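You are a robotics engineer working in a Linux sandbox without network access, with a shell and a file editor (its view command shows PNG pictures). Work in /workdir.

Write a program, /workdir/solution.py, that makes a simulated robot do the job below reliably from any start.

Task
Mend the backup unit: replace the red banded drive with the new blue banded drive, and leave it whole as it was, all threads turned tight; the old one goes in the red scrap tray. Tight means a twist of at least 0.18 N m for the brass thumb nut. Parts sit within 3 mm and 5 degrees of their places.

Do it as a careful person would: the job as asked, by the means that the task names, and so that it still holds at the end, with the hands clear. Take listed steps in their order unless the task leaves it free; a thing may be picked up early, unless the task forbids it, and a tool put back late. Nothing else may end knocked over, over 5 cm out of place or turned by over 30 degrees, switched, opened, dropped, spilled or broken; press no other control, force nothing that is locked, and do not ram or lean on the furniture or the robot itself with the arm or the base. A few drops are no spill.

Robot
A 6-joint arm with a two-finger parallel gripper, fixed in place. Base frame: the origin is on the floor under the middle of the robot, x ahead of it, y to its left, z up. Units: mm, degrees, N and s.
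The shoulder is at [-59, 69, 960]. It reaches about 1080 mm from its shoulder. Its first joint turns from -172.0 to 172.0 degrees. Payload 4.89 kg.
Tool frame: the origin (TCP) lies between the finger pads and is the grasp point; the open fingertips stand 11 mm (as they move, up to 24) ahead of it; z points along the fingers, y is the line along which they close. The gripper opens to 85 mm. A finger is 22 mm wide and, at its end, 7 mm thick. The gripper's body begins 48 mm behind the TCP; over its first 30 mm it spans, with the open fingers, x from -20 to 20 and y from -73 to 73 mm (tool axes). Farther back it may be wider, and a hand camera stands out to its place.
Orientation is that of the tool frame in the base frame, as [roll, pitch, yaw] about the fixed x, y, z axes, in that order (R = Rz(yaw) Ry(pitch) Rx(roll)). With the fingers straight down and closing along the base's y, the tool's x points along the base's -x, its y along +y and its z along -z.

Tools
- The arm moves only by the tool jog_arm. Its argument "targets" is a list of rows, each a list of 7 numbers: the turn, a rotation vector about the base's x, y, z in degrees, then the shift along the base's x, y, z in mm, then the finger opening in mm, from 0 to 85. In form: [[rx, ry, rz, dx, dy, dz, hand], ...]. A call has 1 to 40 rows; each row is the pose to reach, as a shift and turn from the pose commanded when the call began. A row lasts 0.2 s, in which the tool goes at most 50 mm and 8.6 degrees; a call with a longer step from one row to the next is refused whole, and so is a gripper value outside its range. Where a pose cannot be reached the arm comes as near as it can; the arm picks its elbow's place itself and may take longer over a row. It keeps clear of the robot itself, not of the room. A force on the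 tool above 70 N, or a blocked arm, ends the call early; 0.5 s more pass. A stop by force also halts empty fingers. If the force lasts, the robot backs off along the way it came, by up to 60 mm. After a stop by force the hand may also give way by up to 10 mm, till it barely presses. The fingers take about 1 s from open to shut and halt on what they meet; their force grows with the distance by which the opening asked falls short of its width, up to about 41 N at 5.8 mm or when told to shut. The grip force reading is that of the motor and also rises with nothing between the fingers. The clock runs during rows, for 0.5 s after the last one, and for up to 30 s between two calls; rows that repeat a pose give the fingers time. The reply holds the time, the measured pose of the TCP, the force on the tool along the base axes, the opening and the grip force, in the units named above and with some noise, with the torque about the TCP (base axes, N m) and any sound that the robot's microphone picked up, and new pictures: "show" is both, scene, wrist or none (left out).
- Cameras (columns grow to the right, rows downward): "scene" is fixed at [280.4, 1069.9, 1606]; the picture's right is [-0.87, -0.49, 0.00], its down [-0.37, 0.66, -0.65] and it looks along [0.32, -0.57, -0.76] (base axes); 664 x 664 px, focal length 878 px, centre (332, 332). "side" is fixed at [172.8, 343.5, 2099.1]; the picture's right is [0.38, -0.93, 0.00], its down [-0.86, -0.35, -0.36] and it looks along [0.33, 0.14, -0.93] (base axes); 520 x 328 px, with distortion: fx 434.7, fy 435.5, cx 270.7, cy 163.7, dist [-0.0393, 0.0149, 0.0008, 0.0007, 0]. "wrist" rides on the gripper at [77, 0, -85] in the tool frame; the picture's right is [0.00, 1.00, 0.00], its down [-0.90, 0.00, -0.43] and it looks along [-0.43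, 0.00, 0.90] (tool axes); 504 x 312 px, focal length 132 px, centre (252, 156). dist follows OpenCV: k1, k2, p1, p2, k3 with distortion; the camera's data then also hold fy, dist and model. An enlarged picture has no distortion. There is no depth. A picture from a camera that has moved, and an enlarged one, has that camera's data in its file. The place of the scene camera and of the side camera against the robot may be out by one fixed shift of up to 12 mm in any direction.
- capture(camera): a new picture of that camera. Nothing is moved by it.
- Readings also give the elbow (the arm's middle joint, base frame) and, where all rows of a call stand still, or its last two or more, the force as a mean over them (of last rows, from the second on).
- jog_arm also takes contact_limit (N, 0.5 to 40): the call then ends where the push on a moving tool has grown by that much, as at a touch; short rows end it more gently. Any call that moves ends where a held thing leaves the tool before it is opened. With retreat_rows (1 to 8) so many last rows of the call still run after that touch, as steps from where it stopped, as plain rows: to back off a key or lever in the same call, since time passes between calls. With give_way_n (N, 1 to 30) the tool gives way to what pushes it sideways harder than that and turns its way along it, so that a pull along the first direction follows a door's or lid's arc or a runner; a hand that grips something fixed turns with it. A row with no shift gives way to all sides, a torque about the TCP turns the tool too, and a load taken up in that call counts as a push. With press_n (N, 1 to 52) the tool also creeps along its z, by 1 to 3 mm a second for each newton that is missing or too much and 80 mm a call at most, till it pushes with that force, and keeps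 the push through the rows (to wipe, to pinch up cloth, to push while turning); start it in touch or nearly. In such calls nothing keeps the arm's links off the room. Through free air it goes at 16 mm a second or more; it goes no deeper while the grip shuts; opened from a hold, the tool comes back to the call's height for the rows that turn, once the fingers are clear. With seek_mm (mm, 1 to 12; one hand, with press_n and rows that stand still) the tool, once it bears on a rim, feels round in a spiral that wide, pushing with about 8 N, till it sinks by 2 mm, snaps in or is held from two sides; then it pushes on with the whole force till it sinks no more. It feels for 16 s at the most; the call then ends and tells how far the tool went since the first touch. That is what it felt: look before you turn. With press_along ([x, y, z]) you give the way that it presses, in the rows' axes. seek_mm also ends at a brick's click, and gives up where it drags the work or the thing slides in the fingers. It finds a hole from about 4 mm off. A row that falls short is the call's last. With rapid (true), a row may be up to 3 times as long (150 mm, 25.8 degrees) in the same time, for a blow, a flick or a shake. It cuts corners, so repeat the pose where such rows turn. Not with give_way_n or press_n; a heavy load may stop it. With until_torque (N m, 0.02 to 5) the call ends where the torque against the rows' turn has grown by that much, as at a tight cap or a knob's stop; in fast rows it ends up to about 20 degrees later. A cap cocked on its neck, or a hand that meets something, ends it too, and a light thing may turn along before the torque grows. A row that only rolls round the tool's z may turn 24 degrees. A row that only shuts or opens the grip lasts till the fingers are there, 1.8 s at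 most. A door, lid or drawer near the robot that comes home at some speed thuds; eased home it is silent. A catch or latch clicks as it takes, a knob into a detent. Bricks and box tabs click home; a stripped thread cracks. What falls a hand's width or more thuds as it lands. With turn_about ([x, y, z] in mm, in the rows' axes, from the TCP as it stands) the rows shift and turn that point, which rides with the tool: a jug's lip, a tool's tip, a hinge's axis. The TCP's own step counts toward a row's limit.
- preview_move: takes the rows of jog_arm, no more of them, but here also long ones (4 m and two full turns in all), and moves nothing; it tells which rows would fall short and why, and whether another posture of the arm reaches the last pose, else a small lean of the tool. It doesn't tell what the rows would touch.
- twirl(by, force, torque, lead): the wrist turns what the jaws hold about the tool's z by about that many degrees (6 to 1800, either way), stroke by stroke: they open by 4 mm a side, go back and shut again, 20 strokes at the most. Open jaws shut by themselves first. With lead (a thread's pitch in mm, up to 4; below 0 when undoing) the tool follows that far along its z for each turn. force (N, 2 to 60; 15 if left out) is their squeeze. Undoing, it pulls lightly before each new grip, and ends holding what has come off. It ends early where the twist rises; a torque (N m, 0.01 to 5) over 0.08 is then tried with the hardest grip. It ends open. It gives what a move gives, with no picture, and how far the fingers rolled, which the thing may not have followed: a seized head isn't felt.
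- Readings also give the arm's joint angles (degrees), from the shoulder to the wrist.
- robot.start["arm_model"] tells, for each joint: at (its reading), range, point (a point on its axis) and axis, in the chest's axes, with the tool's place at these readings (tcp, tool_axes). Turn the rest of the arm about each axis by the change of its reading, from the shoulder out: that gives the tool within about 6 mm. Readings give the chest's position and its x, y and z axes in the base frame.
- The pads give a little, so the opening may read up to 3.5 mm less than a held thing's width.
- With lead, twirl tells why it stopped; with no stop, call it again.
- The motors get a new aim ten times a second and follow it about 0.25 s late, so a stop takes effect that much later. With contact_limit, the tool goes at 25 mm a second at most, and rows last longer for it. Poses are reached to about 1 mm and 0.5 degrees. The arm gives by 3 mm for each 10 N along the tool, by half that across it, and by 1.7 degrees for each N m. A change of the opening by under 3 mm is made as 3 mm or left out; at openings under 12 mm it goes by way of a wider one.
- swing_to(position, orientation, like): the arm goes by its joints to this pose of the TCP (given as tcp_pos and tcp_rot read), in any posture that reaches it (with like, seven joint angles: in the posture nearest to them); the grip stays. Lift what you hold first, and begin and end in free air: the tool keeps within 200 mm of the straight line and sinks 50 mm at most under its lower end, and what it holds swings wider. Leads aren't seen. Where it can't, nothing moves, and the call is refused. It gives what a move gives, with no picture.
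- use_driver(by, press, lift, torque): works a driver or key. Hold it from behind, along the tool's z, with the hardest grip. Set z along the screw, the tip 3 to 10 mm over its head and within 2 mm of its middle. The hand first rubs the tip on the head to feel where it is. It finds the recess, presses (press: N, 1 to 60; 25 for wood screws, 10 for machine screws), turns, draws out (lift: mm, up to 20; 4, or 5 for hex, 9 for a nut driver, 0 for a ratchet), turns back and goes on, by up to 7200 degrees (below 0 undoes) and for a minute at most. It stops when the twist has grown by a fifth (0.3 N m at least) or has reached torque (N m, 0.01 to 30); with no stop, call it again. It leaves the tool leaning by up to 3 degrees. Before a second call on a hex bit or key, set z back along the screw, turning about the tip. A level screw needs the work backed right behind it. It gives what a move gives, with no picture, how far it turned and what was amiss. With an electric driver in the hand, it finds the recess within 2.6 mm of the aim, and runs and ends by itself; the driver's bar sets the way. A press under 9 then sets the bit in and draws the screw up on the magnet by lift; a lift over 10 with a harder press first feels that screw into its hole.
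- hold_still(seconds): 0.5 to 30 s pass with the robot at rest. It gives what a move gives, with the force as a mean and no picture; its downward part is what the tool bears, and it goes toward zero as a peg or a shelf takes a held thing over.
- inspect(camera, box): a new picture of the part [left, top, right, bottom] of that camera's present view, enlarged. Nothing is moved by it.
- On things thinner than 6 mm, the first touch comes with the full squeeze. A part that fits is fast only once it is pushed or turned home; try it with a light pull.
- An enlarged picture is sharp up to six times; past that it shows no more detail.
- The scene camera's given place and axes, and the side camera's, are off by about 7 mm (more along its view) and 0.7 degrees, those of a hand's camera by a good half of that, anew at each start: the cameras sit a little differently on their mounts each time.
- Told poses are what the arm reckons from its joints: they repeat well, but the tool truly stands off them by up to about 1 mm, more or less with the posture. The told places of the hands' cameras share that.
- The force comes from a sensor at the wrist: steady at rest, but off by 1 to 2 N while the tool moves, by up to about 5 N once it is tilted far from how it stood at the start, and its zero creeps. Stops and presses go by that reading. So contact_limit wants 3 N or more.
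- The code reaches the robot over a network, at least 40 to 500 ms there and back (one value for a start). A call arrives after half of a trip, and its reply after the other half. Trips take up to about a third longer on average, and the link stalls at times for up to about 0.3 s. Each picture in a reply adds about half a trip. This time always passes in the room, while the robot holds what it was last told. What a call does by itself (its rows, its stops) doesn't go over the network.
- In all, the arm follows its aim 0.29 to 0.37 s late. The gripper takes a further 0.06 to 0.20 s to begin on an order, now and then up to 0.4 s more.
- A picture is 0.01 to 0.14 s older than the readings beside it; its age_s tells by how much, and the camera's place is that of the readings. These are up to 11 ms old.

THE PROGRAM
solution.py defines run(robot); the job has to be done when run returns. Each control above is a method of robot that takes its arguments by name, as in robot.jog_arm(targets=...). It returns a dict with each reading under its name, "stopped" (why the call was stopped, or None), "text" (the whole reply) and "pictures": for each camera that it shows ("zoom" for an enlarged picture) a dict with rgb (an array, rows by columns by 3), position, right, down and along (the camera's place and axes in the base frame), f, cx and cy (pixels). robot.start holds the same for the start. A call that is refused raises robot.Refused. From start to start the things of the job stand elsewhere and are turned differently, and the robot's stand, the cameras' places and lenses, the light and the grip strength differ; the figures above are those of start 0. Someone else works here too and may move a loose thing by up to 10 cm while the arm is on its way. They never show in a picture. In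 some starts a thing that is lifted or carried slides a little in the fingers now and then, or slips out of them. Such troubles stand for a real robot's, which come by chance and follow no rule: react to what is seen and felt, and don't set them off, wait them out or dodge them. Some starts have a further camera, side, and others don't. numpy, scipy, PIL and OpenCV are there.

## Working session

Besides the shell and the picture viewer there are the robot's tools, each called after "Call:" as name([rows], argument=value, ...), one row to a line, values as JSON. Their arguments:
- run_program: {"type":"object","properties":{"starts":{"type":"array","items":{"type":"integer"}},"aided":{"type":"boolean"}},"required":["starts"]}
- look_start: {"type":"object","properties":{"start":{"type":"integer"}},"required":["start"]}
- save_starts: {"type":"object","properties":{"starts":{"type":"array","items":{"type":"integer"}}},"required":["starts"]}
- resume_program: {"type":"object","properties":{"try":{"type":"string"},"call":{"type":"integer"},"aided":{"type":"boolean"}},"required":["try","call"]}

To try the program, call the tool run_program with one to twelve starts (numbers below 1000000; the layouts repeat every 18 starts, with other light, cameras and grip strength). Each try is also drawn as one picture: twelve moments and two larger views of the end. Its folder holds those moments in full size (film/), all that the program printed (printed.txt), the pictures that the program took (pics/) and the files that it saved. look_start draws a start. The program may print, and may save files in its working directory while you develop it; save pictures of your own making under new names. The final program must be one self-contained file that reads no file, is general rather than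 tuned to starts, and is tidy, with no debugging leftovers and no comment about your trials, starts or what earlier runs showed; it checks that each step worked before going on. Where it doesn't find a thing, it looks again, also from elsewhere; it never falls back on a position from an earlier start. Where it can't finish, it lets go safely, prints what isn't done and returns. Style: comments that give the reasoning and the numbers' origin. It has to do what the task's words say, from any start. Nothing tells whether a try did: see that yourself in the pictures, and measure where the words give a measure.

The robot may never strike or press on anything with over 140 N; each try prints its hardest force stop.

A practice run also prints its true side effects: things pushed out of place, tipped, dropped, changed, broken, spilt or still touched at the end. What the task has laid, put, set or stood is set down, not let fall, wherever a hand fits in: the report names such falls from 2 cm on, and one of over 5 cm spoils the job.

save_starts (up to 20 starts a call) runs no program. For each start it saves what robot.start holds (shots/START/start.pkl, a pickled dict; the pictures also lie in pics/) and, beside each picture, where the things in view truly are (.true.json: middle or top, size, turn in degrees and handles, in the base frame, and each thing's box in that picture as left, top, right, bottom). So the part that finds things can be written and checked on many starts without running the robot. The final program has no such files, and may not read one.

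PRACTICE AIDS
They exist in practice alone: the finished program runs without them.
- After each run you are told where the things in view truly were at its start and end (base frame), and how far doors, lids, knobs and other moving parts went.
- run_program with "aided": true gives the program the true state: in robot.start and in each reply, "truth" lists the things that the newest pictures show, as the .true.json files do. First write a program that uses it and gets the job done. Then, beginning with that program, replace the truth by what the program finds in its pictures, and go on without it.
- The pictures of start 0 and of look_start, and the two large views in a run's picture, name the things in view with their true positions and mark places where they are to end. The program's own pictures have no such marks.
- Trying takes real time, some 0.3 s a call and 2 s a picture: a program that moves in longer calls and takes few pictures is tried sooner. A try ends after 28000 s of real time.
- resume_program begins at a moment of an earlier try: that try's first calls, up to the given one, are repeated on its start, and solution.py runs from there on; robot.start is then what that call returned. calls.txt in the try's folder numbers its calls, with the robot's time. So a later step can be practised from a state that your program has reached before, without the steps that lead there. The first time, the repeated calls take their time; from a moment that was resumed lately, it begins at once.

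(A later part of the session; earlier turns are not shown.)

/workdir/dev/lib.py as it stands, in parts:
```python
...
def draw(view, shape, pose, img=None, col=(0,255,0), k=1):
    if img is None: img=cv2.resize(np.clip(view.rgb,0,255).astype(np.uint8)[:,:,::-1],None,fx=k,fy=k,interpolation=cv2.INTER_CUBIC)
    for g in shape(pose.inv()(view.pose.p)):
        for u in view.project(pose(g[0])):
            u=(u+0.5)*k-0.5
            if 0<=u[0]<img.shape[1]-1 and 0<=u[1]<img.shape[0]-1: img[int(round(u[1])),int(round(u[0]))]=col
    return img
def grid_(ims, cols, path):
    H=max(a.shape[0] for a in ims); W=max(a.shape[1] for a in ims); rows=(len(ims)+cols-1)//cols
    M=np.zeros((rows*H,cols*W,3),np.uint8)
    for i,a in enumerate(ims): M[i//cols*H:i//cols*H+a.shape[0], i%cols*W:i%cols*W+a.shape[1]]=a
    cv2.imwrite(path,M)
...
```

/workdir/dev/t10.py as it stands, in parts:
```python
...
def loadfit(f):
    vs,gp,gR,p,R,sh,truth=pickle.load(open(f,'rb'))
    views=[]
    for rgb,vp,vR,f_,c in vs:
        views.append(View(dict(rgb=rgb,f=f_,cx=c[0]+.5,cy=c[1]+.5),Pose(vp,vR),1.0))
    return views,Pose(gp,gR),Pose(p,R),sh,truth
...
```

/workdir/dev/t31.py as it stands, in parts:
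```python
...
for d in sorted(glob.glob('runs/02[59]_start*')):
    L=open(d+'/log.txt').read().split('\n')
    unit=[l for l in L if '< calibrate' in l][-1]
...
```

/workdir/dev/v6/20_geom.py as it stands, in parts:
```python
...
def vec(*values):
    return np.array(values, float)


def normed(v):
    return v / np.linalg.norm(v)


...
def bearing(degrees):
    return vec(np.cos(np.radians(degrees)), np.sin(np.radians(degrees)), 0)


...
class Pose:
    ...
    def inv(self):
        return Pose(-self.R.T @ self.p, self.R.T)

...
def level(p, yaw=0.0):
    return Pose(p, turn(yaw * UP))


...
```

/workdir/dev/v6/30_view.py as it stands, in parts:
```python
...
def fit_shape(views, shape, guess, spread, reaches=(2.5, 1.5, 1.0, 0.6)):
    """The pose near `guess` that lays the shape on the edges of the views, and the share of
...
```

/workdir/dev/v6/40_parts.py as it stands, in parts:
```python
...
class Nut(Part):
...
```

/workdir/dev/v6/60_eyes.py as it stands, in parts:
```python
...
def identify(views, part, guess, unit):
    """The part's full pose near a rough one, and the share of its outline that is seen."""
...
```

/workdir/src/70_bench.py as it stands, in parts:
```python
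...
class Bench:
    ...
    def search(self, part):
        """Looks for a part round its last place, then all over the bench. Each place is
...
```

```bash
cd /workdir; python3 -c "
exec(open('dev/lib.py').read())
ims=[cv2.resize(cv2.imread(f'runs/031_start166/f0{k}.jpg'),(480,400)) for k in ('55_0','56_0','57_0','58_0','59_0','60_0','60_1','65_0','65_1')]
grid_(ims,3,'/tmp/a.png')"; cat src/60_eyes.py
```

```text
# ---------------------------------------------------------------- seeing

def spot_unit(view, heights):
    """The unit's frame from one picture, or None: two brass patches that are the right size
    when put 124 mm apart on a level, with the black handle between them. The drawings in
    the leaflet are smaller than life and so seem to lie lower: the highest find is taken."""
    found = []
    for pair in itertools.combinations(view.patches(Nut.mask(view.rgb)), 2):
        rays = np.array([view.ray(middle) for _, middle, _ in pair])
        if rays[:, 2].max() > -0.3:
            continue
        rays /= -rays[:, 2:]
        nuts = view.pose.p + rays * 2 * STUD / np.linalg.norm(rays[0] - rays[1])
        frame = level(nuts.mean(0) - Nut.mark, heading(nuts[1] - nuts[0]))
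        if not heights[0] < frame.p[2] < heights[1]:
            continue
        sizes = [np.sqrt(area) / view.scale(nut) for (area, _, _), nut in zip(pair, nuts)]
        handle, plate = (view.colours(view.project(frame(points))) for points in (
            grid((-12, 0, 12), (0,), (-6,)), grid((-60, -30, 0, 30, 60), (-34, 34), (LID_TOP,))))
        # The plate is an even grey, but for glare and what the handle hides.
        bright = np.median(plate)
        even = np.mean(np.abs(np.log((plate + 1) / (bright + 1))).max(1) < 0.3)
        if even > 0.65 and handle.mean(1).max() < 0.65 * bright and max(abs(size - 25) for size in sizes) < 8:
            found.append(frame)
    return max(found, key=lambda frame: frame.p[2], default=None)


def spot_nut(view, guess, half):
    """Where the bore of an upright nut lies, within `half` mm of a guess, and how well the
    picture shows it. Only the nut's two rings are sought, as glare can bleach its colour."""
    pose, share = search_shape([view], nut_top_shape, [guess], around(half, 1.0), (3, 3, 6, 0, 0, 0), 0.8)
    return fit_shape([view], bore_shape, pose, (1, 1, 0, 0, 0, 0), (0.6, 0.4))[0].p, share


def crossing(views, pixels):
    """The point nearest to the rays through a pixel of each view, and by how much they miss."""
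    rays = [view.ray(pixel) for view, pixel in zip(views, pixels)]
    across = [np.eye(3) - np.outer(ray, ray) for ray in rays]
    point = np.linalg.lstsq(sum(across), sum(m @ view.pose.p for m, view in zip(across, views)),
                            rcond=None)[0]
    return point, sum(np.linalg.norm(m @ (point - view.pose.p)) for m, view in zip(across, views))


def sightings(views, patches, part):
    """Rough poses for a part from two views: coloured patches that are seen in both and
    have the length of the part's own, or are foreshortened."""
    found = []
    for pair in itertools.product(*patches):
        middle, miss = crossing(views, [patch[1] for patch in pair])
        lengths = [np.linalg.norm(patch[2][1] - patch[2][0]) / view.scale(middle)
                   for view, patch in zip(views, pair)]
        if miss > 10 or max(lengths) > 1.33 * part.mark_length:
            continue
        if min(lengths) < 0.67 * part.mark_length:
            found += [part.upended.shifted(middle)] if part.upended else []
            continue
        axes = [np.eye(3)]
        if part.mark_axis is not None:
            first, second = pair[0][2], pair[1][2]
            if (first[1] - first[0]) @ (second[1] - second[0]) < 0:
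                second = second[::-1]
            along = np.subtract(*(crossing(views, pixels)[0] for pixels in zip(first, second)))
            axes = [turn((heading(along) - 90 * part.mark_axis) * UP)]
            if abs(along[2]) > 14:  # even this may be the error of the crossing
                axes.append(turn(swing(axes[0][:, part.mark_axis], along)) @ axes[0])
        found += [Pose(middle - R @ part.mark, R) for R in axes]
    return found


def floors(unit):
    """Mat and board, as (pose, box)."""
    return [(unit, ((-600, -600, MAT - 300), (600, 600, MAT))), (unit, ((-300, -180, MAT - 50), (300, 70, BOARD)))]


def identify(views, part, guess, unit):
    """The part's full pose near a rough one, and the share of its outline that is seen."""
    turned = (guess * Pose().turned(rotvec, part.mark) for rotvec in part.turns)
    guesses = [guess] + [pose for pose in turned if distances(part.corners(pose), floors(unit)).min() > -18]
    shifts = grid(*[np.arange(-6, 6.1, 2)] * 3)
    pose, share = search_shape(views, part.shape, guesses, shifts, (4, 4, 4, 8, 8, 8), 1.6, 60)
    # Most often it rests on one of its faces, which fixes two of its turns.
    pose = part.twins(pose)[0]
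    nearest = max(np.concatenate([pose.R.T, -pose.R.T]), key=lambda axis: axis[2])
    flat = pose.turned(swing(nearest, UP), pose(part.mark))
    flat, flat_share = fit_shape(views, part.shape, flat, (3, 3, 3, 0, 0, 3))
    # Seen from above, a tilt of a few degrees is guesswork. There is none if the part then
    # lies within 4.5 mm of a floor with its middle, and nowhere deeper in one.
    underside = part.bulk(flat)
    underside = underside[underside[:, 2] < underside[:, 2].min() + 1]
    gaps = distances(np.vstack([underside.mean(0), underside]), floors(unit))
    if nearest[2] > np.cos(np.radians(12)) and gaps[0] < 4.5 and gaps.min() > -4.5:
        return flat.shifted(-gaps[0] * UP), max(share, flat_share)
    return (flat, flat_share) if flat_share > share - 0.04 else (pose, share)


def bare_mat(view, unit):
    """A plan of the bench round the unit, and where on it the mat is bare: the largest
    bright area near the unit that no edge crosses."""
    plan = Plan(view, unit.shifted(MAT * UP), 480, 4.0)
    log = cv2.GaussianBlur(np.log(plan.rgb + 20), (0, 0), 1.0)
    slope = np.linalg.norm([*np.gradient(log, axis=(0, 1))], axis=0).max(-1)
    bare = plan.seen & (slope < 0.022) & (plan.rgb.min(-1) > 110)
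    labels = cv2.connectedComponents(np.uint8(bare), connectivity=4)[1]
    near = np.hypot(*(np.indices(bare.shape) - plan.n)) * plan.step < 260
    return plan, np.uint8(bare & (labels == np.argmax(np.bincount(labels[near & bare], minlength=1))))


class Eyes:
    """The hand camera. Its pose is taken from the tool's, so that what it measures is right
    in the very readings that the arm is steered by."""

    def __init__(self, arm):
        self.arm, self.lens = arm, arm.robot.start["pictures"]["wrist"]
        self.mount = self.told = arm.pose.inv() * told_camera(self.lens)
        self.gains = white_balance(self.lens["rgb"])

    def wide(self):
        self.arm.rest()
        picture = self.arm.robot.capture(camera="wrist")["pictures"]["wrist"]
        self.gains = white_balance(picture["rgb"])
        return View(picture, self.arm.pose * self.mount, self.gains)

    def look(self, points, margin):
        """An enlarged picture that shows the points with `margin` mm round them."""
        self.arm.rest()
        lens = View(self.lens, self.arm.pose * self.mount, 1.0)
        points = np.atleast_2d(points)
        pixels, margin = lens.project(points), margin * lens.scale(points.mean(0))
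        low, high = pixels.min(0) - margin, pixels.max(0) + margin
        # Sharp up to six times. Whole steps keep the picture's proportions.
        steps = np.clip(np.ceil(((high - low) / lens.size).max() * 24), 4, 24)
        size = lens.size * steps / 24
        low = np.clip(np.round((low + high - size) / 2), 0, lens.size - size)
        reply = self.arm.robot.inspect(camera="wrist", box=[int(v) for v in (*low, *(low + size))])
        return View(reply["pictures"]["zoom"], lens.pose, self.gains)

    def calibrate(self, seen, unit):
        """Corrects the mount so that all sightings (tool pose, stud, view, pixel, weight) of
        the two nuts agree; returns the unit's frame and the largest miss in mm."""
        def misses(x):
            mount, frame = self.told.nudged(x[:6]), level(unit.p + x[6:9], unit.yaw + x[9])
            found = []
            for tool, stud, view, pixel, weight in seen:
                view.pose, nut = tool * mount, frame([stud, 0, 0])
                found += list(weight * (view.project(nut) - pixel) / view.scale(nut))
            # A sighting is good to 0.15 mm; the mount as told, to 4 mm and 0.4 degrees.
            return np.concatenate([found, 0.15 * x[:3] / 4, 0.15 * x[3:6] / 0.4])

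        fit = least_squares(misses, np.zeros(10), loss="soft_l1", f_scale=0.3)
        self.mount = self.told.nudged(fit.x[:6])
        return level(unit.p + fit.x[6:9], unit.yaw + fit.x[9]), np.abs(fit.fun[:-6]).max()

    def confirm(self, part, pose, spread, shifts, hidden=0):
        """The part's pose if it is seen near the given one, else None. A share of its outline
        may be `hidden`."""
        view = self.look(part.corners(pose), 10)
        guesses = [pose.turned(yaw * UP) for yaw in ((0, -2, 2) if spread[5] else (0,))]
        pose, share = search_shape([view], part.shape, guesses, shifts, spread)
        return pose if share >= part.agree - hidden else None

    def in_hand(self):
        """Measures how the load sits between the fingers. Where it is not made out, the
        last measure stands."""
        arm, part = self.arm, self.arm.load
        points = part.corners(arm.load_pose)
        view = self.look(np.concatenate([points, points - 12 * UP]), 4)
        # The fit is made in a frame at the pads, with y along the closing line and z up.
        across = arm.pose.R[:, 1]
        along = normed(np.cross(across, UP))
        frame = Pose(arm.pose(arm.hold.pads), np.array([along, across, np.cross(along, across)]).T)
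        view.pose, pose = frame.inv() * view.pose, frame.inv() * arm.load_pose
        play = part.play(pose.inv()(view.pose.p))
        swivels = sorted(range(-16, 17, 2), key=abs) if play[4] else [0]
        guesses = [pose.turned((0, swivel, 0), np.zeros(3)) for swivel in swivels]
        shifts = grid(np.arange(-7.5, 7.6, 1.5), (0,), np.arange(-12, 4, 1.5))
        pose, share = search_shape([view], part.shape, guesses, shifts, play)
        if share >= part.agree - 0.1:  # the fingers hide some of it
            arm.hold = Grip(arm.pose.inv() * frame * pose, arm.hold.width)
```

View /tmp/a.png

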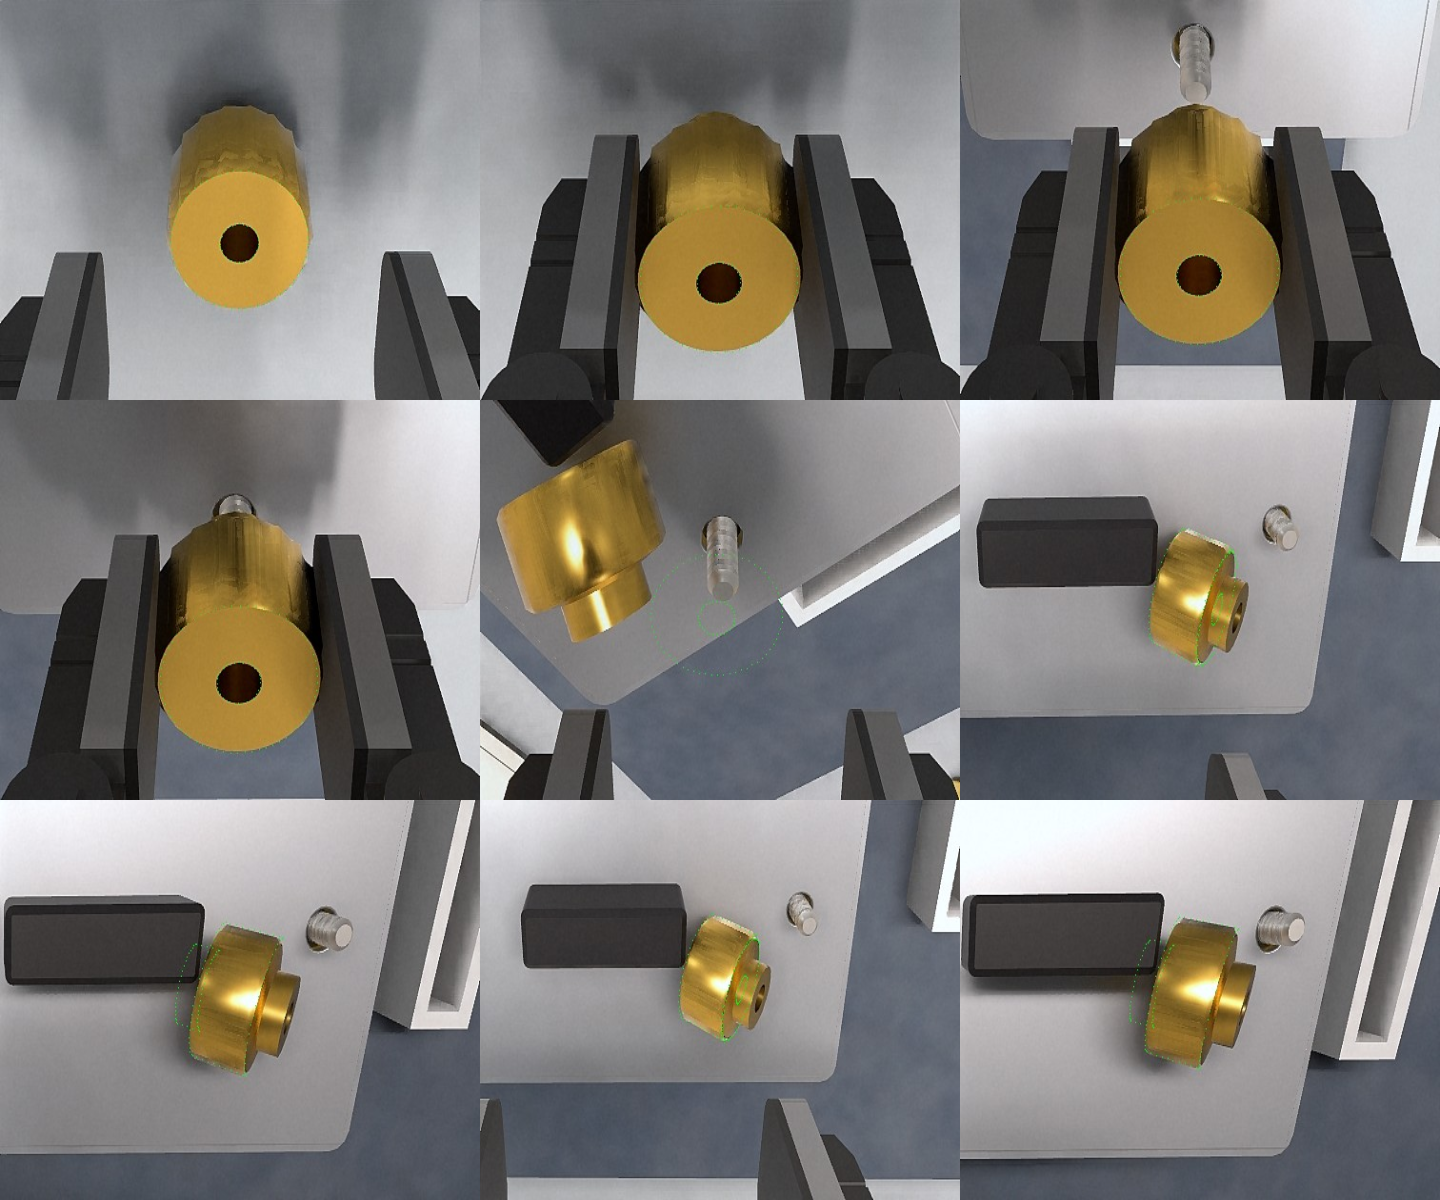

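```bash
cd /workdir; cat dev/t10.py | head -40; cat src/30_view.py | sed -n '110,256p'
```

```text
exec(open('/workdir/dev/lib.py').read())
def loadfit(f):
    vs,gp,gR,p,R,sh,truth=pickle.load(open(f,'rb'))
    views=[]
    for rgb,vp,vR,f_,c in vs:
        views.append(View(dict(rgb=rgb,f=f_,cx=c[0]+.5,cy=c[1]+.5),Pose(vp,vR),1.0))
    return views,Pose(gp,gR),Pose(p,R),sh,truth
if __name__=='__main__':
  if len(sys.argv)>1: exec(open('dev/30_view_prev.py').read())
  for n in (22,23,24,25,38,39,40,41,42,43,44,45,46,47):
    views,g,p,sh,truth=loadfit(f'runs/011_start11/f{n:03d}.pkl')
    t=[t for t in truth if 'clamp' in t['name']][0]
    q,s=fit_shape(views,bar_shape,p,(3,3,5,0.5,5,2))
    print(n,'err',q([0,0,-5])-t['centre'],'tilt %.1f true %s share %.2f'%(q.tilt,t['tilt'],s))
# edges as groups (points, tangents, outward directions, feature); the feature is a colour
# measure that falls when the edge is crossed outwards, or None for any change of colour.

def circle(centre, radius, feature, count=48):
    angle = np.linspace(0, 2 * np.pi, count, endpoint=False)
    out = np.stack([np.cos(angle), np.sin(angle), 0 * angle], 1)
    return vec(*centre) + radius * out, np.cross(UP, out), out, feature


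def cylinder_outline(eye, radius, low, high):
    """The silhouette of an upright cylinder's side, with the near halves of its two rims."""
    groups = []
    for z in (low, high):
        points, tangents, out, _ = circle((0, 0, z), radius, None, 48)
        near = out @ eye > radius
        groups.append((points[near], tangents[near], out[near], None))
    run = np.arange(low + 1, high - 0.9, 1.5)
    aside = np.degrees(np.arccos(min(radius / max(np.hypot(*eye[:2]), 1e-6), 1)))
    for out in (bearing(heading(eye) + aside), bearing(heading(eye) - aside)):
        groups.append((radius * out + np.outer(run, UP), np.tile(UP, (len(run), 1)),
                       np.tile(out, (len(run), 1)), None))
    return [group for group in groups if len(group[0]) and aside > 0]


def box_outline(eye, low, high, feature, spacing=2.0, trim=1.5):
    """The silhouette of a box: the edges between a face that is seen and one that is not."""
    bounds, groups = (vec(*low), vec(*high)), []
    for along in range(3):
        i, j = (along + 1) % 3, (along + 2) % 3
        for si, sj in ((0, 0), (0, 1), (1, 0), (1, 1)):
            out = np.zeros(3)
            out[i], out[j] = 2 * si - 1, 2 * sj - 1
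            if ((eye[i] - bounds[si][i]) * out[i] > 0) == ((eye[j] - bounds[sj][j]) * out[j] > 0):
                continue
            run = np.arange(low[along] + trim, high[along] - trim + 0.01, spacing)
            points = np.zeros((len(run), 3))
            points[:, along], points[:, i], points[:, j] = run, bounds[si][i], bounds[sj][j]
            groups.append((points, np.tile(np.eye(3)[along], (len(run), 1)),
                           np.tile(out, (len(run), 1)), feature))
    return [group for group in groups if len(group[0])]


def find_edges(view, shape, pose, reach):
    """Searches across each edge of the shape, `reach` mm to either side. Returns the
    shape's points, the pixels found for them, the normals there, and the number sought."""
    found, sought = [], 0
    for points, tangents, outward, feature in shape(pose.inv()(view.pose.p)):
        at = view.project(pose(points))
        along = view.project(pose(points + 0.1 * tangents)) - at
        along /= np.linalg.norm(along, axis=1, keepdims=True) + 1e-9
        normal = along[:, ::-1] * [1, -1]
        normal *= np.sign(np.sum(normal * (view.project(pose(points + 0.1 * outward)) - at), 1))[:, None]
        span = max(2.5, reach * view.scale(pose(points.mean(0))))
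        usable = view.inside(at, 4)
        if not usable.any():
            continue
        points, at, along, normal = points[usable], at[usable], along[usable], normal[usable]
        sought += len(at)
        offsets = np.arange(-np.ceil(span) - 2, np.ceil(span) + 2.1, 0.5)
        line = at[:, None] + offsets[:, None] * normal[:, None]
        profile = sum(view.colours(line + k * along[:, None]) for k in (-1, 0, 1)) / 3
        profile = gaussian_filter1d(profile, 1.5, axis=1)
        if feature is None:
            log = np.log(profile + 20)
            slope = 0.4 * np.linalg.norm(log[:, 4:] - log[:, :-4], axis=2)
        else:
            slope = feature(profile[:, :-4]) - feature(profile[:, 4:])
        offsets = offsets[2:-2]
        slope = slope * view.inside(line[:, 2:-2], 3)
        # Of two edges the one nearer to where it was expected is preferred.
        best = np.argmax((slope * np.exp(-0.5 * (offsets / span) ** 2))[:, 1:-1], 1) + 1
        good = slope[np.arange(len(at)), best] > 0.03  # the grain makes steps of about 0.01
        # A colour measure is steepest off the edge's middle, so the plain colours place it.
        change = np.linalg.norm(profile[:, 3:-1] - profile[:, 1:-3], axis=2) ** 2 + 1e-6
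        offset = offsets[best]
        for _ in range(3):
            weights = change * np.exp(-0.5 * (offsets - offset[:, None]) ** 2)
            offset = weights @ offsets / weights.sum(1)
        found.append((points[good], (at + offset[:, None] * normal)[good], normal[good]))
    if not found:
        return np.zeros((0, 3)), np.zeros((0, 2)), np.zeros((0, 2)), 0
    return (*(np.concatenate(part) for part in zip(*found)), sought)


def fit_shape(views, shape, guess, spread, reaches=(2.5, 1.5, 1.0, 0.6)):
    """The pose near `guess` that lays the shape on the edges of the views, and the share of
    its edge points that then lie on an edge. `spread` tells how far the guess may be off
    (3 shifts in mm, 3 turns in degrees); 0 keeps that part fixed."""
    spread = vec(*spread)
    x, share = np.zeros(6), 0.0
    for reach in reaches:
        edges = [find_edges(view, shape, guess.nudged(x * spread), reach) for view in views]
        if sum(len(edge[0]) for edge in edges) < 12:
            return guess, 0.0

        def misses(x):
            pose = guess.nudged(x * spread)
            return np.concatenate([np.sum((view.project(pose(points)) - pixels) * normals, 1)
                                   for view, (points, pixels, normals, _) in zip(views, edges)])

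        for width in np.maximum(0.8, reach * views[0].scale(guess.p) * vec(0.6, 0.3, 0.15, 0.15)):
            miss = misses(x)
            slopes = np.stack([(misses(x + 1e-3 * e) - miss) / 1e-3 for e in np.eye(6)], 1)
            # Cauchy weights. Neighbouring points err alike, so each counts only as a
            # measurement good to 2 pixels against the guess.
            weights = 0.25 / (1 + (miss / width) ** 2)
            x = x - np.linalg.solve(slopes.T * weights @ slopes + np.eye(6),
                                    slopes.T @ (weights * miss) + x)
        share = np.sum(np.abs(misses(x)) < 1.5) / sum(edge[3] for edge in edges)
    return guess.nudged(x * spread), share


def scan_shape(views, shape, guess, shifts, slack):
    """The best of many shifts of a guess and its score, which tells how much the colour
    changes within `slack` mm across the shape's edges."""
    total, count = np.zeros(len(shifts)), 0
    for view in views:
        step = max(1.5, slack * view.scale(guess.p))
        for points, _, outward, feature in shape(guess.inv()(view.pose.p)):
            points, outward = points[::2], outward[::2]
            normal = view.project(guess(points + 0.1 * outward)) - view.project(guess(points))
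            normal *= step / (np.linalg.norm(normal, axis=1, keepdims=True) + 1e-9)
            at = view.project(guess(points) + shifts[:, None])
            inner, outer = view.colours(at - normal), view.colours(at + normal)
            if feature is None:
                change = 0.4 * np.linalg.norm(np.log((inner + 20) / (outer + 20)), axis=2)
            else:
                change = feature(inner) - feature(outer)
            total += np.sum(np.tanh(change / 0.1) * view.inside(at, step + 1), axis=1)
            count += len(points)
    return guess.shifted(shifts[np.argmax(total)]), total.max() / max(count, 1)


def search_shape(views, shape, guesses, shifts, spread, slack=1.2, tries=6):
    """Fits the shape from the most promising of the shifted guesses, and from the first
    guess as it stands, which wins when all is nearly even."""
    seeds = sorted((scan_shape(views, shape, guess, shifts, slack) for guess in guesses),
                   key=lambda seed: -seed[1])
    first = fit_shape(views, shape, guesses[0], spread)
    best = max((fit_shape(views, shape, pose, spread) for pose, _ in seeds[:tries]), key=lambda fit: fit[1])
    return best if best[1] > first[1] + 0.02 else first


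def around(half, step):
    """Level shifts of up to `half` mm each way."""
    ticks = np.arange(-half, half + 0.01, step)
    return grid(ticks, ticks, (0,))
```

```bash
cd /workdir; for d in runs/03[01]_start* runs/029_start*; do awk '/^> lift thumb/{f=1} f&&/fit[0-9]+ share/{l=$0} f&&/< in_hand/{print FILENAME, l; f=0}' $d/log.txt; done | sed 's/ rv\[[^]]*\]//g; s/  */ /g; s/runs\///; s/\/log.txt//' | awk '{print}' | cut -c1-120 | python3 -c "
import sys,re
rows=[]
for l in sys.stdin:
    m=re.search(r'share ([\d.]+) moved \[([^]]*)\]',l)
    v=[float(x) for x in m.group(2).split()]
    rows.append((l.split()[0],l.split()[1],float(m.group(1)),v))
import numpy as np
a=np.array([r[3] for r in rows]); print(len(a), a.mean(0), a.std(0))
for r in rows:
    if abs(r[3][0])>0.8 or abs(r[3][2])>1.2: print(r)
"
```

```text
155 [ 0.17354839 -0.03612903 -0.45935484] [0.65353406 0.24727779 0.83493842]
('030_start120', 'fit16', 0.81, [2.6, 0.1, -2.1])
('030_start123', 'fit16', 0.73, [1.3, -0.1, -1.5])
('030_start123', 'fit18', 1.0, [0.1, -0.2, -1.4])
('030_start124', 'fit16', 0.75, [1.1, 0.2, -1.4])
('030_start130', 'fit18', 0.99, [0.1, 0.2, -1.8])
('030_start135', 'fit18', 0.97, [-0.1, -0.0, -2.0])
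('030_start138', 'fit16', 0.79, [1.2, -0.1, -2.1])
('030_start140', 'fit22', 0.99, [-0.1, -0.0, -1.5])
('031_start141', 'fit16', 0.76, [1.3, -0.1, -1.3])
('031_start141', 'fit22', 0.97, [-0.0, -0.2, -1.5])
('031_start142', 'fit16', 0.76, [1.2, -0.3, -1.7])
('031_start145', 'fit47', 0.98, [-1.4, -0.0, 1.9])
('031_start148', 'fit53', 0.8, [2.4, -0.1, -2.0])
('031_start151', 'fit16', 1.0, [2.2, 0.0, -3.2])
('031_start151', 'fit18', 0.99, [0.1, 0.1, -1.3])
('031_start156', 'fit16', 0.78, [3.1, -0.0, -2.5])
('031_start156', 'fit18', 1.0, [-0.1, -0.0, -1.3])
('031_start159', 'fit16', 0.73, [1.4, 0.1, -1.4])
('031_start159', 'fit18', 0.96, [-0.0, -0.0, -1.5])
('031_start166', 'fit16', 0.8, [1.2, 0.1, -1.5])
('031_start166', 'fit18', 0.99, [-0.0, -0.0, -2.1])
('031_start166', 'fit56', 0.75, [2.8, 0.2, -2.4])
('031_start174', 'fit16', 0.8, [1.1, -0.3, -1.9])
('031_start174', 'fit18', 0.99, [-0.1, -0.3, -1.3])
('029_start0', 'fit15', 0.97, [-0.0, 0.2, -2.0])
('029_start1', 'fit68', 1.0, [-1.0, -0.1, 0.8])
('029_start12', 'fit15', 0.77, [1.3, -0.1, -1.2])
('029_start15', 'fit15', 0.78, [2.0, 0.1, -2.4])
('029_start15', 'fit25', 1.0, [-1.6, -0.1, 0.0])
('029_start16', 'fit15', 0.72, [3.0, 0.2, -2.2])
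('029_start16', 'fit57', 1.0, [1.0, 0.2, -0.6])
('029_start3', 'fit17', 0.97, [-0.0, -0.1, -1.4])
('029_start4', 'fit21', 0.99, [-0.1, 0.1, -1.3])
('029_start9', 'fit69', 0.6, [-1.2, 0.1, 0.9])
```

```bash
cd /workdir; cat > dev/t30.py <<'E'
exec(open('/workdir/dev/t10.py').read().split("if __name__")[0])
ims=[]
for run,n in (('031_start166',56),('031_start166',57),('031_start156',16),('031_start148',53),('031_start151',16),('031_start166',55)):
    views,g,p,sh,truth=loadfit(f'runs/{run}/f{n:03d}.pkl')
    v=views[0]; eye=g.inv()(v.pose.p)
    print(run,n,'rise %.2f'%normed(eye-Nut.middle)[2],'dist %.0f'%np.linalg.norm(eye),'guess',g.p,'fit',p.p,'share %.2f'%sh)
    for name,shape in (('full',nut_shape),('top',nut_top_shape)):
        for sp in ((0.3,0.5,5,0.5,3,0.1),(3,0.5,5,0.5,3,0.1),(3,0.5,5,0,0,0)):
            q,s=fit_shape(views,shape,g,sp); q2,s2=fit_shape(views,shape,p,sp)
            print('   ',name,sp,q.p-g.p,'tilt %.1f'%q.tilt,'%.2f'%s,'|',q2.p-g.p,'tilt %.1f'%q2.tilt,'%.2f'%s2)
    im=draw(v,nut_shape,g,k=2,col=(0,0,255)); ims.append(draw(v,nut_shape,p,img=im,k=2))
grid_(ims[:2],2,'/tmp/a.png')
E
python3 dev/t30.py
```

```text
031_start166 56 rise 0.68 dist 115 guess [-0.26 -0.    6.84] fit [2.5  0.19 4.45] share 0.75
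    full (0.3, 0.5, 5, 0.5, 3, 0.1) [ 0.12  0.09 -0.16] tilt 0.1 0.72 | [ 2.59  0.2  -2.23] tilt 1.8 0.73
    full (3, 0.5, 5, 0.5, 3, 0.1) [ 0.37  0.1  -0.37] tilt 0.2 0.74 | [ 0.49  0.11 -0.47] tilt 0.3 0.75
    full (3, 0.5, 5, 0, 0, 0) [ 0.35  0.1  -0.35] tilt 0.1 0.73 | [ 1.66  0.15 -1.48] tilt 2.4 0.77
    top (0.3, 0.5, 5, 0.5, 3, 0.1) [-0.01  0.08 -0.07] tilt 0.1 0.93 | [ 2.59  0.2  -2.23] tilt 1.8 0.73
    top (3, 0.5, 5, 0.5, 3, 0.1) [-0.04  0.08 -0.04] tilt 0.1 0.93 | [ 0.11  0.09 -0.17] tilt 0.1 0.93
    top (3, 0.5, 5, 0, 0, 0) [ 0.08  0.08 -0.14] tilt 0.1 0.93 | [ 1.66  0.15 -1.48] tilt 2.4 0.77
031_start166 57 rise 0.71 dist 119 guess [2.68 0.19 4.34] fit [2.49 0.18 4.53] share 0.74
    full (0.3, 0.5, 5, 0.5, 3, 0.1) [-0.19 -0.01  0.18] tilt 0.5 0.74 | [-0.57 -0.04  0.53] tilt 1.0 0.58
    full (3, 0.5, 5, 0.5, 3, 0.1) [-2.29 -0.09  2.1 ] tilt 2.1 0.75 | [-2.3  -0.09  2.11] tilt 2.1 0.75
    full (3, 0.5, 5, 0, 0, 0) [-1.22 -0.05  1.09] tilt 0.0 0.80 | [-1.54 -0.07  1.39] tilt 0.5 0.93
    top (0.3, 0.5, 5, 0.5, 3, 0.1) [-0.19 -0.01  0.18] tilt 0.5 0.74 | [-0.39 -0.02  0.36] tilt 0.7 0.74
    top (3, 0.5, 5, 0.5, 3, 0.1) [-2.56 -0.11  2.34] tilt 2.3 0.96 | [-2.58 -0.11  2.36] tilt 2.3 0.96
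    top (3, 0.5, 5, 0, 0, 0) [-1.22 -0.05  1.09] tilt 0.0 0.80 | [-1.54 -0.07  1.39] tilt 0.5 0.93
031_start156 16 rise 0.53 dist 121 guess [0.02 0.   4.76] fit [ 3.12 -0.01  2.23] share 0.78
    full (0.3, 0.5, 5, 0.5, 3, 0.1) [ 0.21  0.03 -0.93] tilt 0.4 0.73 | [ 2.9  -0.01 -2.43] tilt 0.6 0.80
    full (3, 0.5, 5, 0.5, 3, 0.1) [ 1.41  0.02 -1.58] tilt 0.0 0.82 | [ 1.69  0.02 -1.73] tilt 0.2 0.82
    full (3, 0.5, 5, 0, 0, 0) [ 1.26  0.02 -1.48] tilt 0.3 0.82 | [ 1.95  0.01 -1.89] tilt 0.6 0.83
    top (0.3, 0.5, 5, 0.5, 3, 0.1) [ 0.04  0.03 -0.86] tilt 0.3 0.98 | [ 2.98 -0.   -2.5 ] tilt 0.9 0.97
    top (3, 0.5, 5, 0.5, 3, 0.1) [ 0.31  0.03 -1.01] tilt 0.2 0.97 | [ 0.6   0.03 -1.17] tilt 0.0 0.98
    top (3, 0.5, 5, 0, 0, 0) [ 0.19  0.03 -0.94] tilt 0.3 0.98 | [ 1.23  0.02 -1.53] tilt 0.6 0.98
031_start148 53 rise 0.69 dist 120 guess [0.28 0.   6.88] fit [ 2.64 -0.07  4.85] share 0.80
    full (0.3, 0.5, 5, 0.5, 3, 0.1) [ 0.25 -0.08 -0.19] tilt 0.2 0.72 | [ 2.17 -0.07 -1.87] tilt 1.3 0.83
    full (3, 0.5, 5, 0.5, 3, 0.1) [ 0.9  -0.08 -0.75] tilt 0.3 0.75 | [ 1.02 -0.09 -0.85] tilt 0.4 0.77
    full (3, 0.5, 5, 0, 0, 0) [ 0.77 -0.08 -0.63] tilt 0.0 0.75 | [ 1.33 -0.07 -1.16] tilt 1.5 0.99
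    top (0.3, 0.5, 5, 0.5, 3, 0.1) [ 0.05 -0.07 -0.04] tilt 0.3 0.97 | [ 2.17 -0.07 -1.87] tilt 1.3 0.83
    top (3, 0.5, 5, 0.5, 3, 0.1) [ 0.19 -0.07 -0.16] tilt 0.2 0.97 | [ 0.32 -0.07 -0.27] tilt 0.1 0.97
    top (3, 0.5, 5, 0, 0, 0) [ 0.31 -0.07 -0.27] tilt 0.0 0.97 | [ 1.33 -0.07 -1.16] tilt 1.5 0.99
031_start151 16 rise 0.79 dist 122 guess [0.   0.   8.93] fit [2.22 0.02 5.7 ] share 1.00
    full (0.3, 0.5, 5, 0.5, 3, 0.1) [ 0.11  0.14 -0.73] tilt 1.0 0.98 | [ 2.04  0.03 -3.02] tilt 1.1 0.99
    full (3, 0.5, 5, 0.5, 3, 0.1) [ 0.56  0.12 -1.26] tilt 0.5 0.97 | [ 0.75  0.11 -1.49] tilt 0.3 0.98
    full (3, 0.5, 5, 0, 0, 0) [ 0.81  0.1  -1.57] tilt 0.0 0.99 | [ 1.51  0.05 -2.41] tilt 1.4 0.99
    top (0.3, 0.5, 5, 0.5, 3, 0.1) [ 0.11  0.14 -0.73] tilt 1.0 0.98 | [ 2.04  0.03 -3.02] tilt 1.1 0.99
    top (3, 0.5, 5, 0.5, 3, 0.1) [ 0.56  0.12 -1.26] tilt 0.5 0.97 | [ 0.75  0.11 -1.49] tilt 0.3 0.98
    top (3, 0.5, 5, 0, 0, 0) [ 0.81  0.1  -1.57] tilt 0.0 0.99 | [ 1.51  0.05 -2.41] tilt 1.4 0.99
031_start166 55 rise 0.77 dist 133 guess [344.07 798.54 759.98] fit [343.99 798.66 759.85] share 1.00
    full (0.3, 0.5, 5, 0.5, 3, 0.1) [-0.07  0.06 -0.06] tilt 0.1 1.00 | [-0.07  0.12 -0.13] tilt 0.1 1.00
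    full (3, 0.5, 5, 0.5, 3, 0.1) [-0.07  0.06 -0.07] tilt 0.1 1.00 | [-0.07  0.12 -0.13] tilt 0.1 1.00
    full (3, 0.5, 5, 0, 0, 0) [-0.07  0.09 -0.09] tilt 0.0 1.00 | [-0.08  0.13 -0.15] tilt 0.0 1.00
    top (0.3, 0.5, 5, 0.5, 3, 0.1) [-0.07  0.06 -0.06] tilt 0.1 1.00 | [-0.07  0.12 -0.13] tilt 0.1 1.00
    top (3, 0.5, 5, 0.5, 3, 0.1) [-0.07  0.06 -0.07] tilt 0.1 1.00 | [-0.07  0.12 -0.13] tilt 0.1 1.00
    top (3, 0.5, 5, 0, 0, 0) [-0.07  0.09 -0.09] tilt 0.0 1.00 | [-0.08  0.13 -0.15] tilt 0.0 1.00
```

View /tmp/a.png

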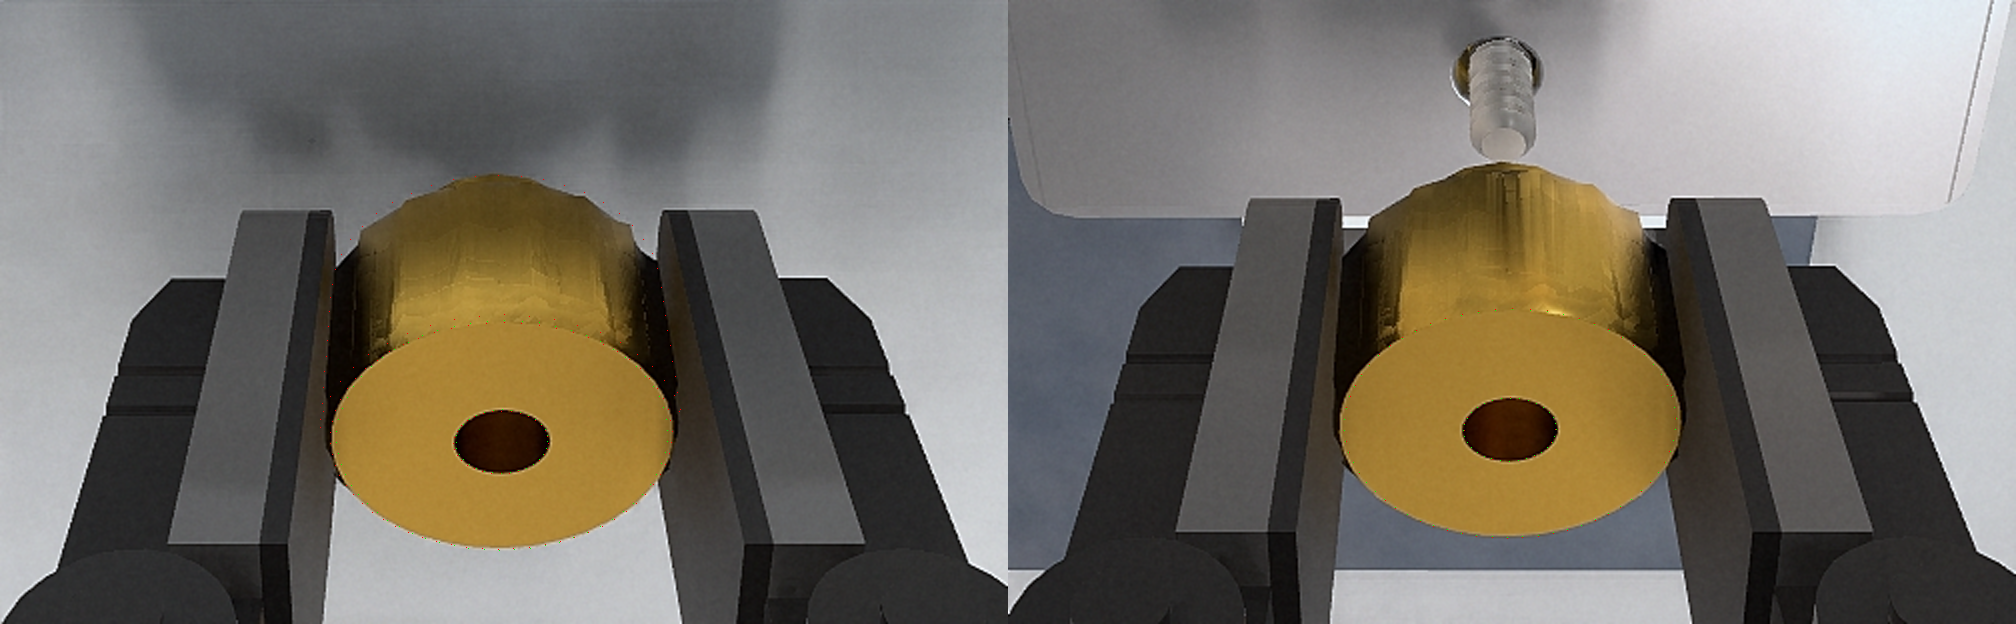

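```bash
cd /workdir; grep "< calibrate" runs/031_start166/log.txt | tail -1; cat > dev/t31.py <<'E'
exec(open('/workdir/dev/t10.py').read().split("if __name__")[0])
import time
unit=level(vec(564.7,704.2,893.5),90)
ims=[]
nut=Nut()
for n in (60,61,62,63,64,65,66):
    views,g,p,sh,truth=loadfit(f'runs/031_start166/f{n:03d}.pkl')
    for name,tilts in (('old',(20,47,90)),('new',(20,47,70,90,115,140))):
        nut.turns=[(180, 0, 0)] + [tilt * bearing(way) for tilt in tilts for way in range(0, 360, 20)]
        t=time.time(); q,s=identify(views,nut,g,unit)
        print(n,name,'guess',g(nut.mark),'fit',q([0,0,-10]),'axis',q.R[:,2],'tilt %.0f share %.2f  %.1fs'%(q.tilt,s,time.time()-t))
    if n in (60,61,65): ims+= [draw(v,nut_shape,q,k=1) for v in views]
grid_(ims,2,'/tmp/a.png')
E
python3 dev/t31.py
```

```text
   < calibrate [564.6 704.1 893.5] yaw 90.0 tilt 0.0 miss 0.18 mount [-3.7  0.4  5.2] rv[-0.  -0.2  0.1]
60 old guess [576.6  741.89 888.49] fit [575.39 737.58 887.26] axis [0.12 0.81 0.58] tilt 54 share 0.58  3.3s
60 new guess [576.6  741.89 888.49] fit [576.36 742.7  889.74] axis [-0.12 -0.81 -0.57] tilt 125 share 0.69  4.1s
61 old guess [583.58 743.39 880.94] fit [581.07 744.76 881.92] axis [-0.48 -0.43  0.76] tilt 40 share 0.52  3.2s
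61 new guess [583.58 743.39 880.94] fit [576.26 742.68 889.89] axis [-0.11 -0.81 -0.57] tilt 125 share 0.65  4.1s
62 old guess [585.97 750.37 866.64] fit [581.45 742.52 869.73] axis [-0.29 -0.03  0.96] tilt 17 share 0.47  3.3s
62 new guess [585.97 750.37 866.64] fit [581.45 742.52 869.73] axis [-0.29 -0.03  0.96] tilt 17 share 0.47  4.1s
63 old guess [573.93 735.68 907.58] fit [575.22 743.21 893.24] axis [-0.31 -0.6   0.74] tilt 42 share 0.55  3.2s
63 new guess [573.93 735.68 907.58] fit [575.51 742.04 893.72] axis [-0.12 -0.78 -0.61] tilt 128 share 0.62  4.0s
64 old guess [564.59 766.08 886.45] fit [573.06 759.74 893.18] axis [-0.57 -0.82  0.  ] tilt 90 share 0.28  3.3s
64 new guess [564.59 766.08 886.45] fit [567.73 755.87 895.98] axis [0.39 0.88 0.27] tilt 75 share 0.30  4.5s
65 old guess [575.97 738.38 898.87] fit [575.43 737.56 886.57] axis [0.13 0.82 0.56] tilt 56 share 0.56  3.4s
65 new guess [575.97 738.38 898.87] fit [576.37 742.63 889.85] axis [-0.12 -0.81 -0.57] tilt 125 share 0.65  4.1s
66 old guess [588.24 743.53 873.87] fit [579.36 746.05 872.08] axis [ 0.57 -0.6   0.56] tilt 56 share 0.46  3.4s
66 new guess [588.24 743.53 873.87] fit [579.36 746.05 872.08] axis [ 0.57 -0.6   0.56] tilt 56 share 0.46  4.2s
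```

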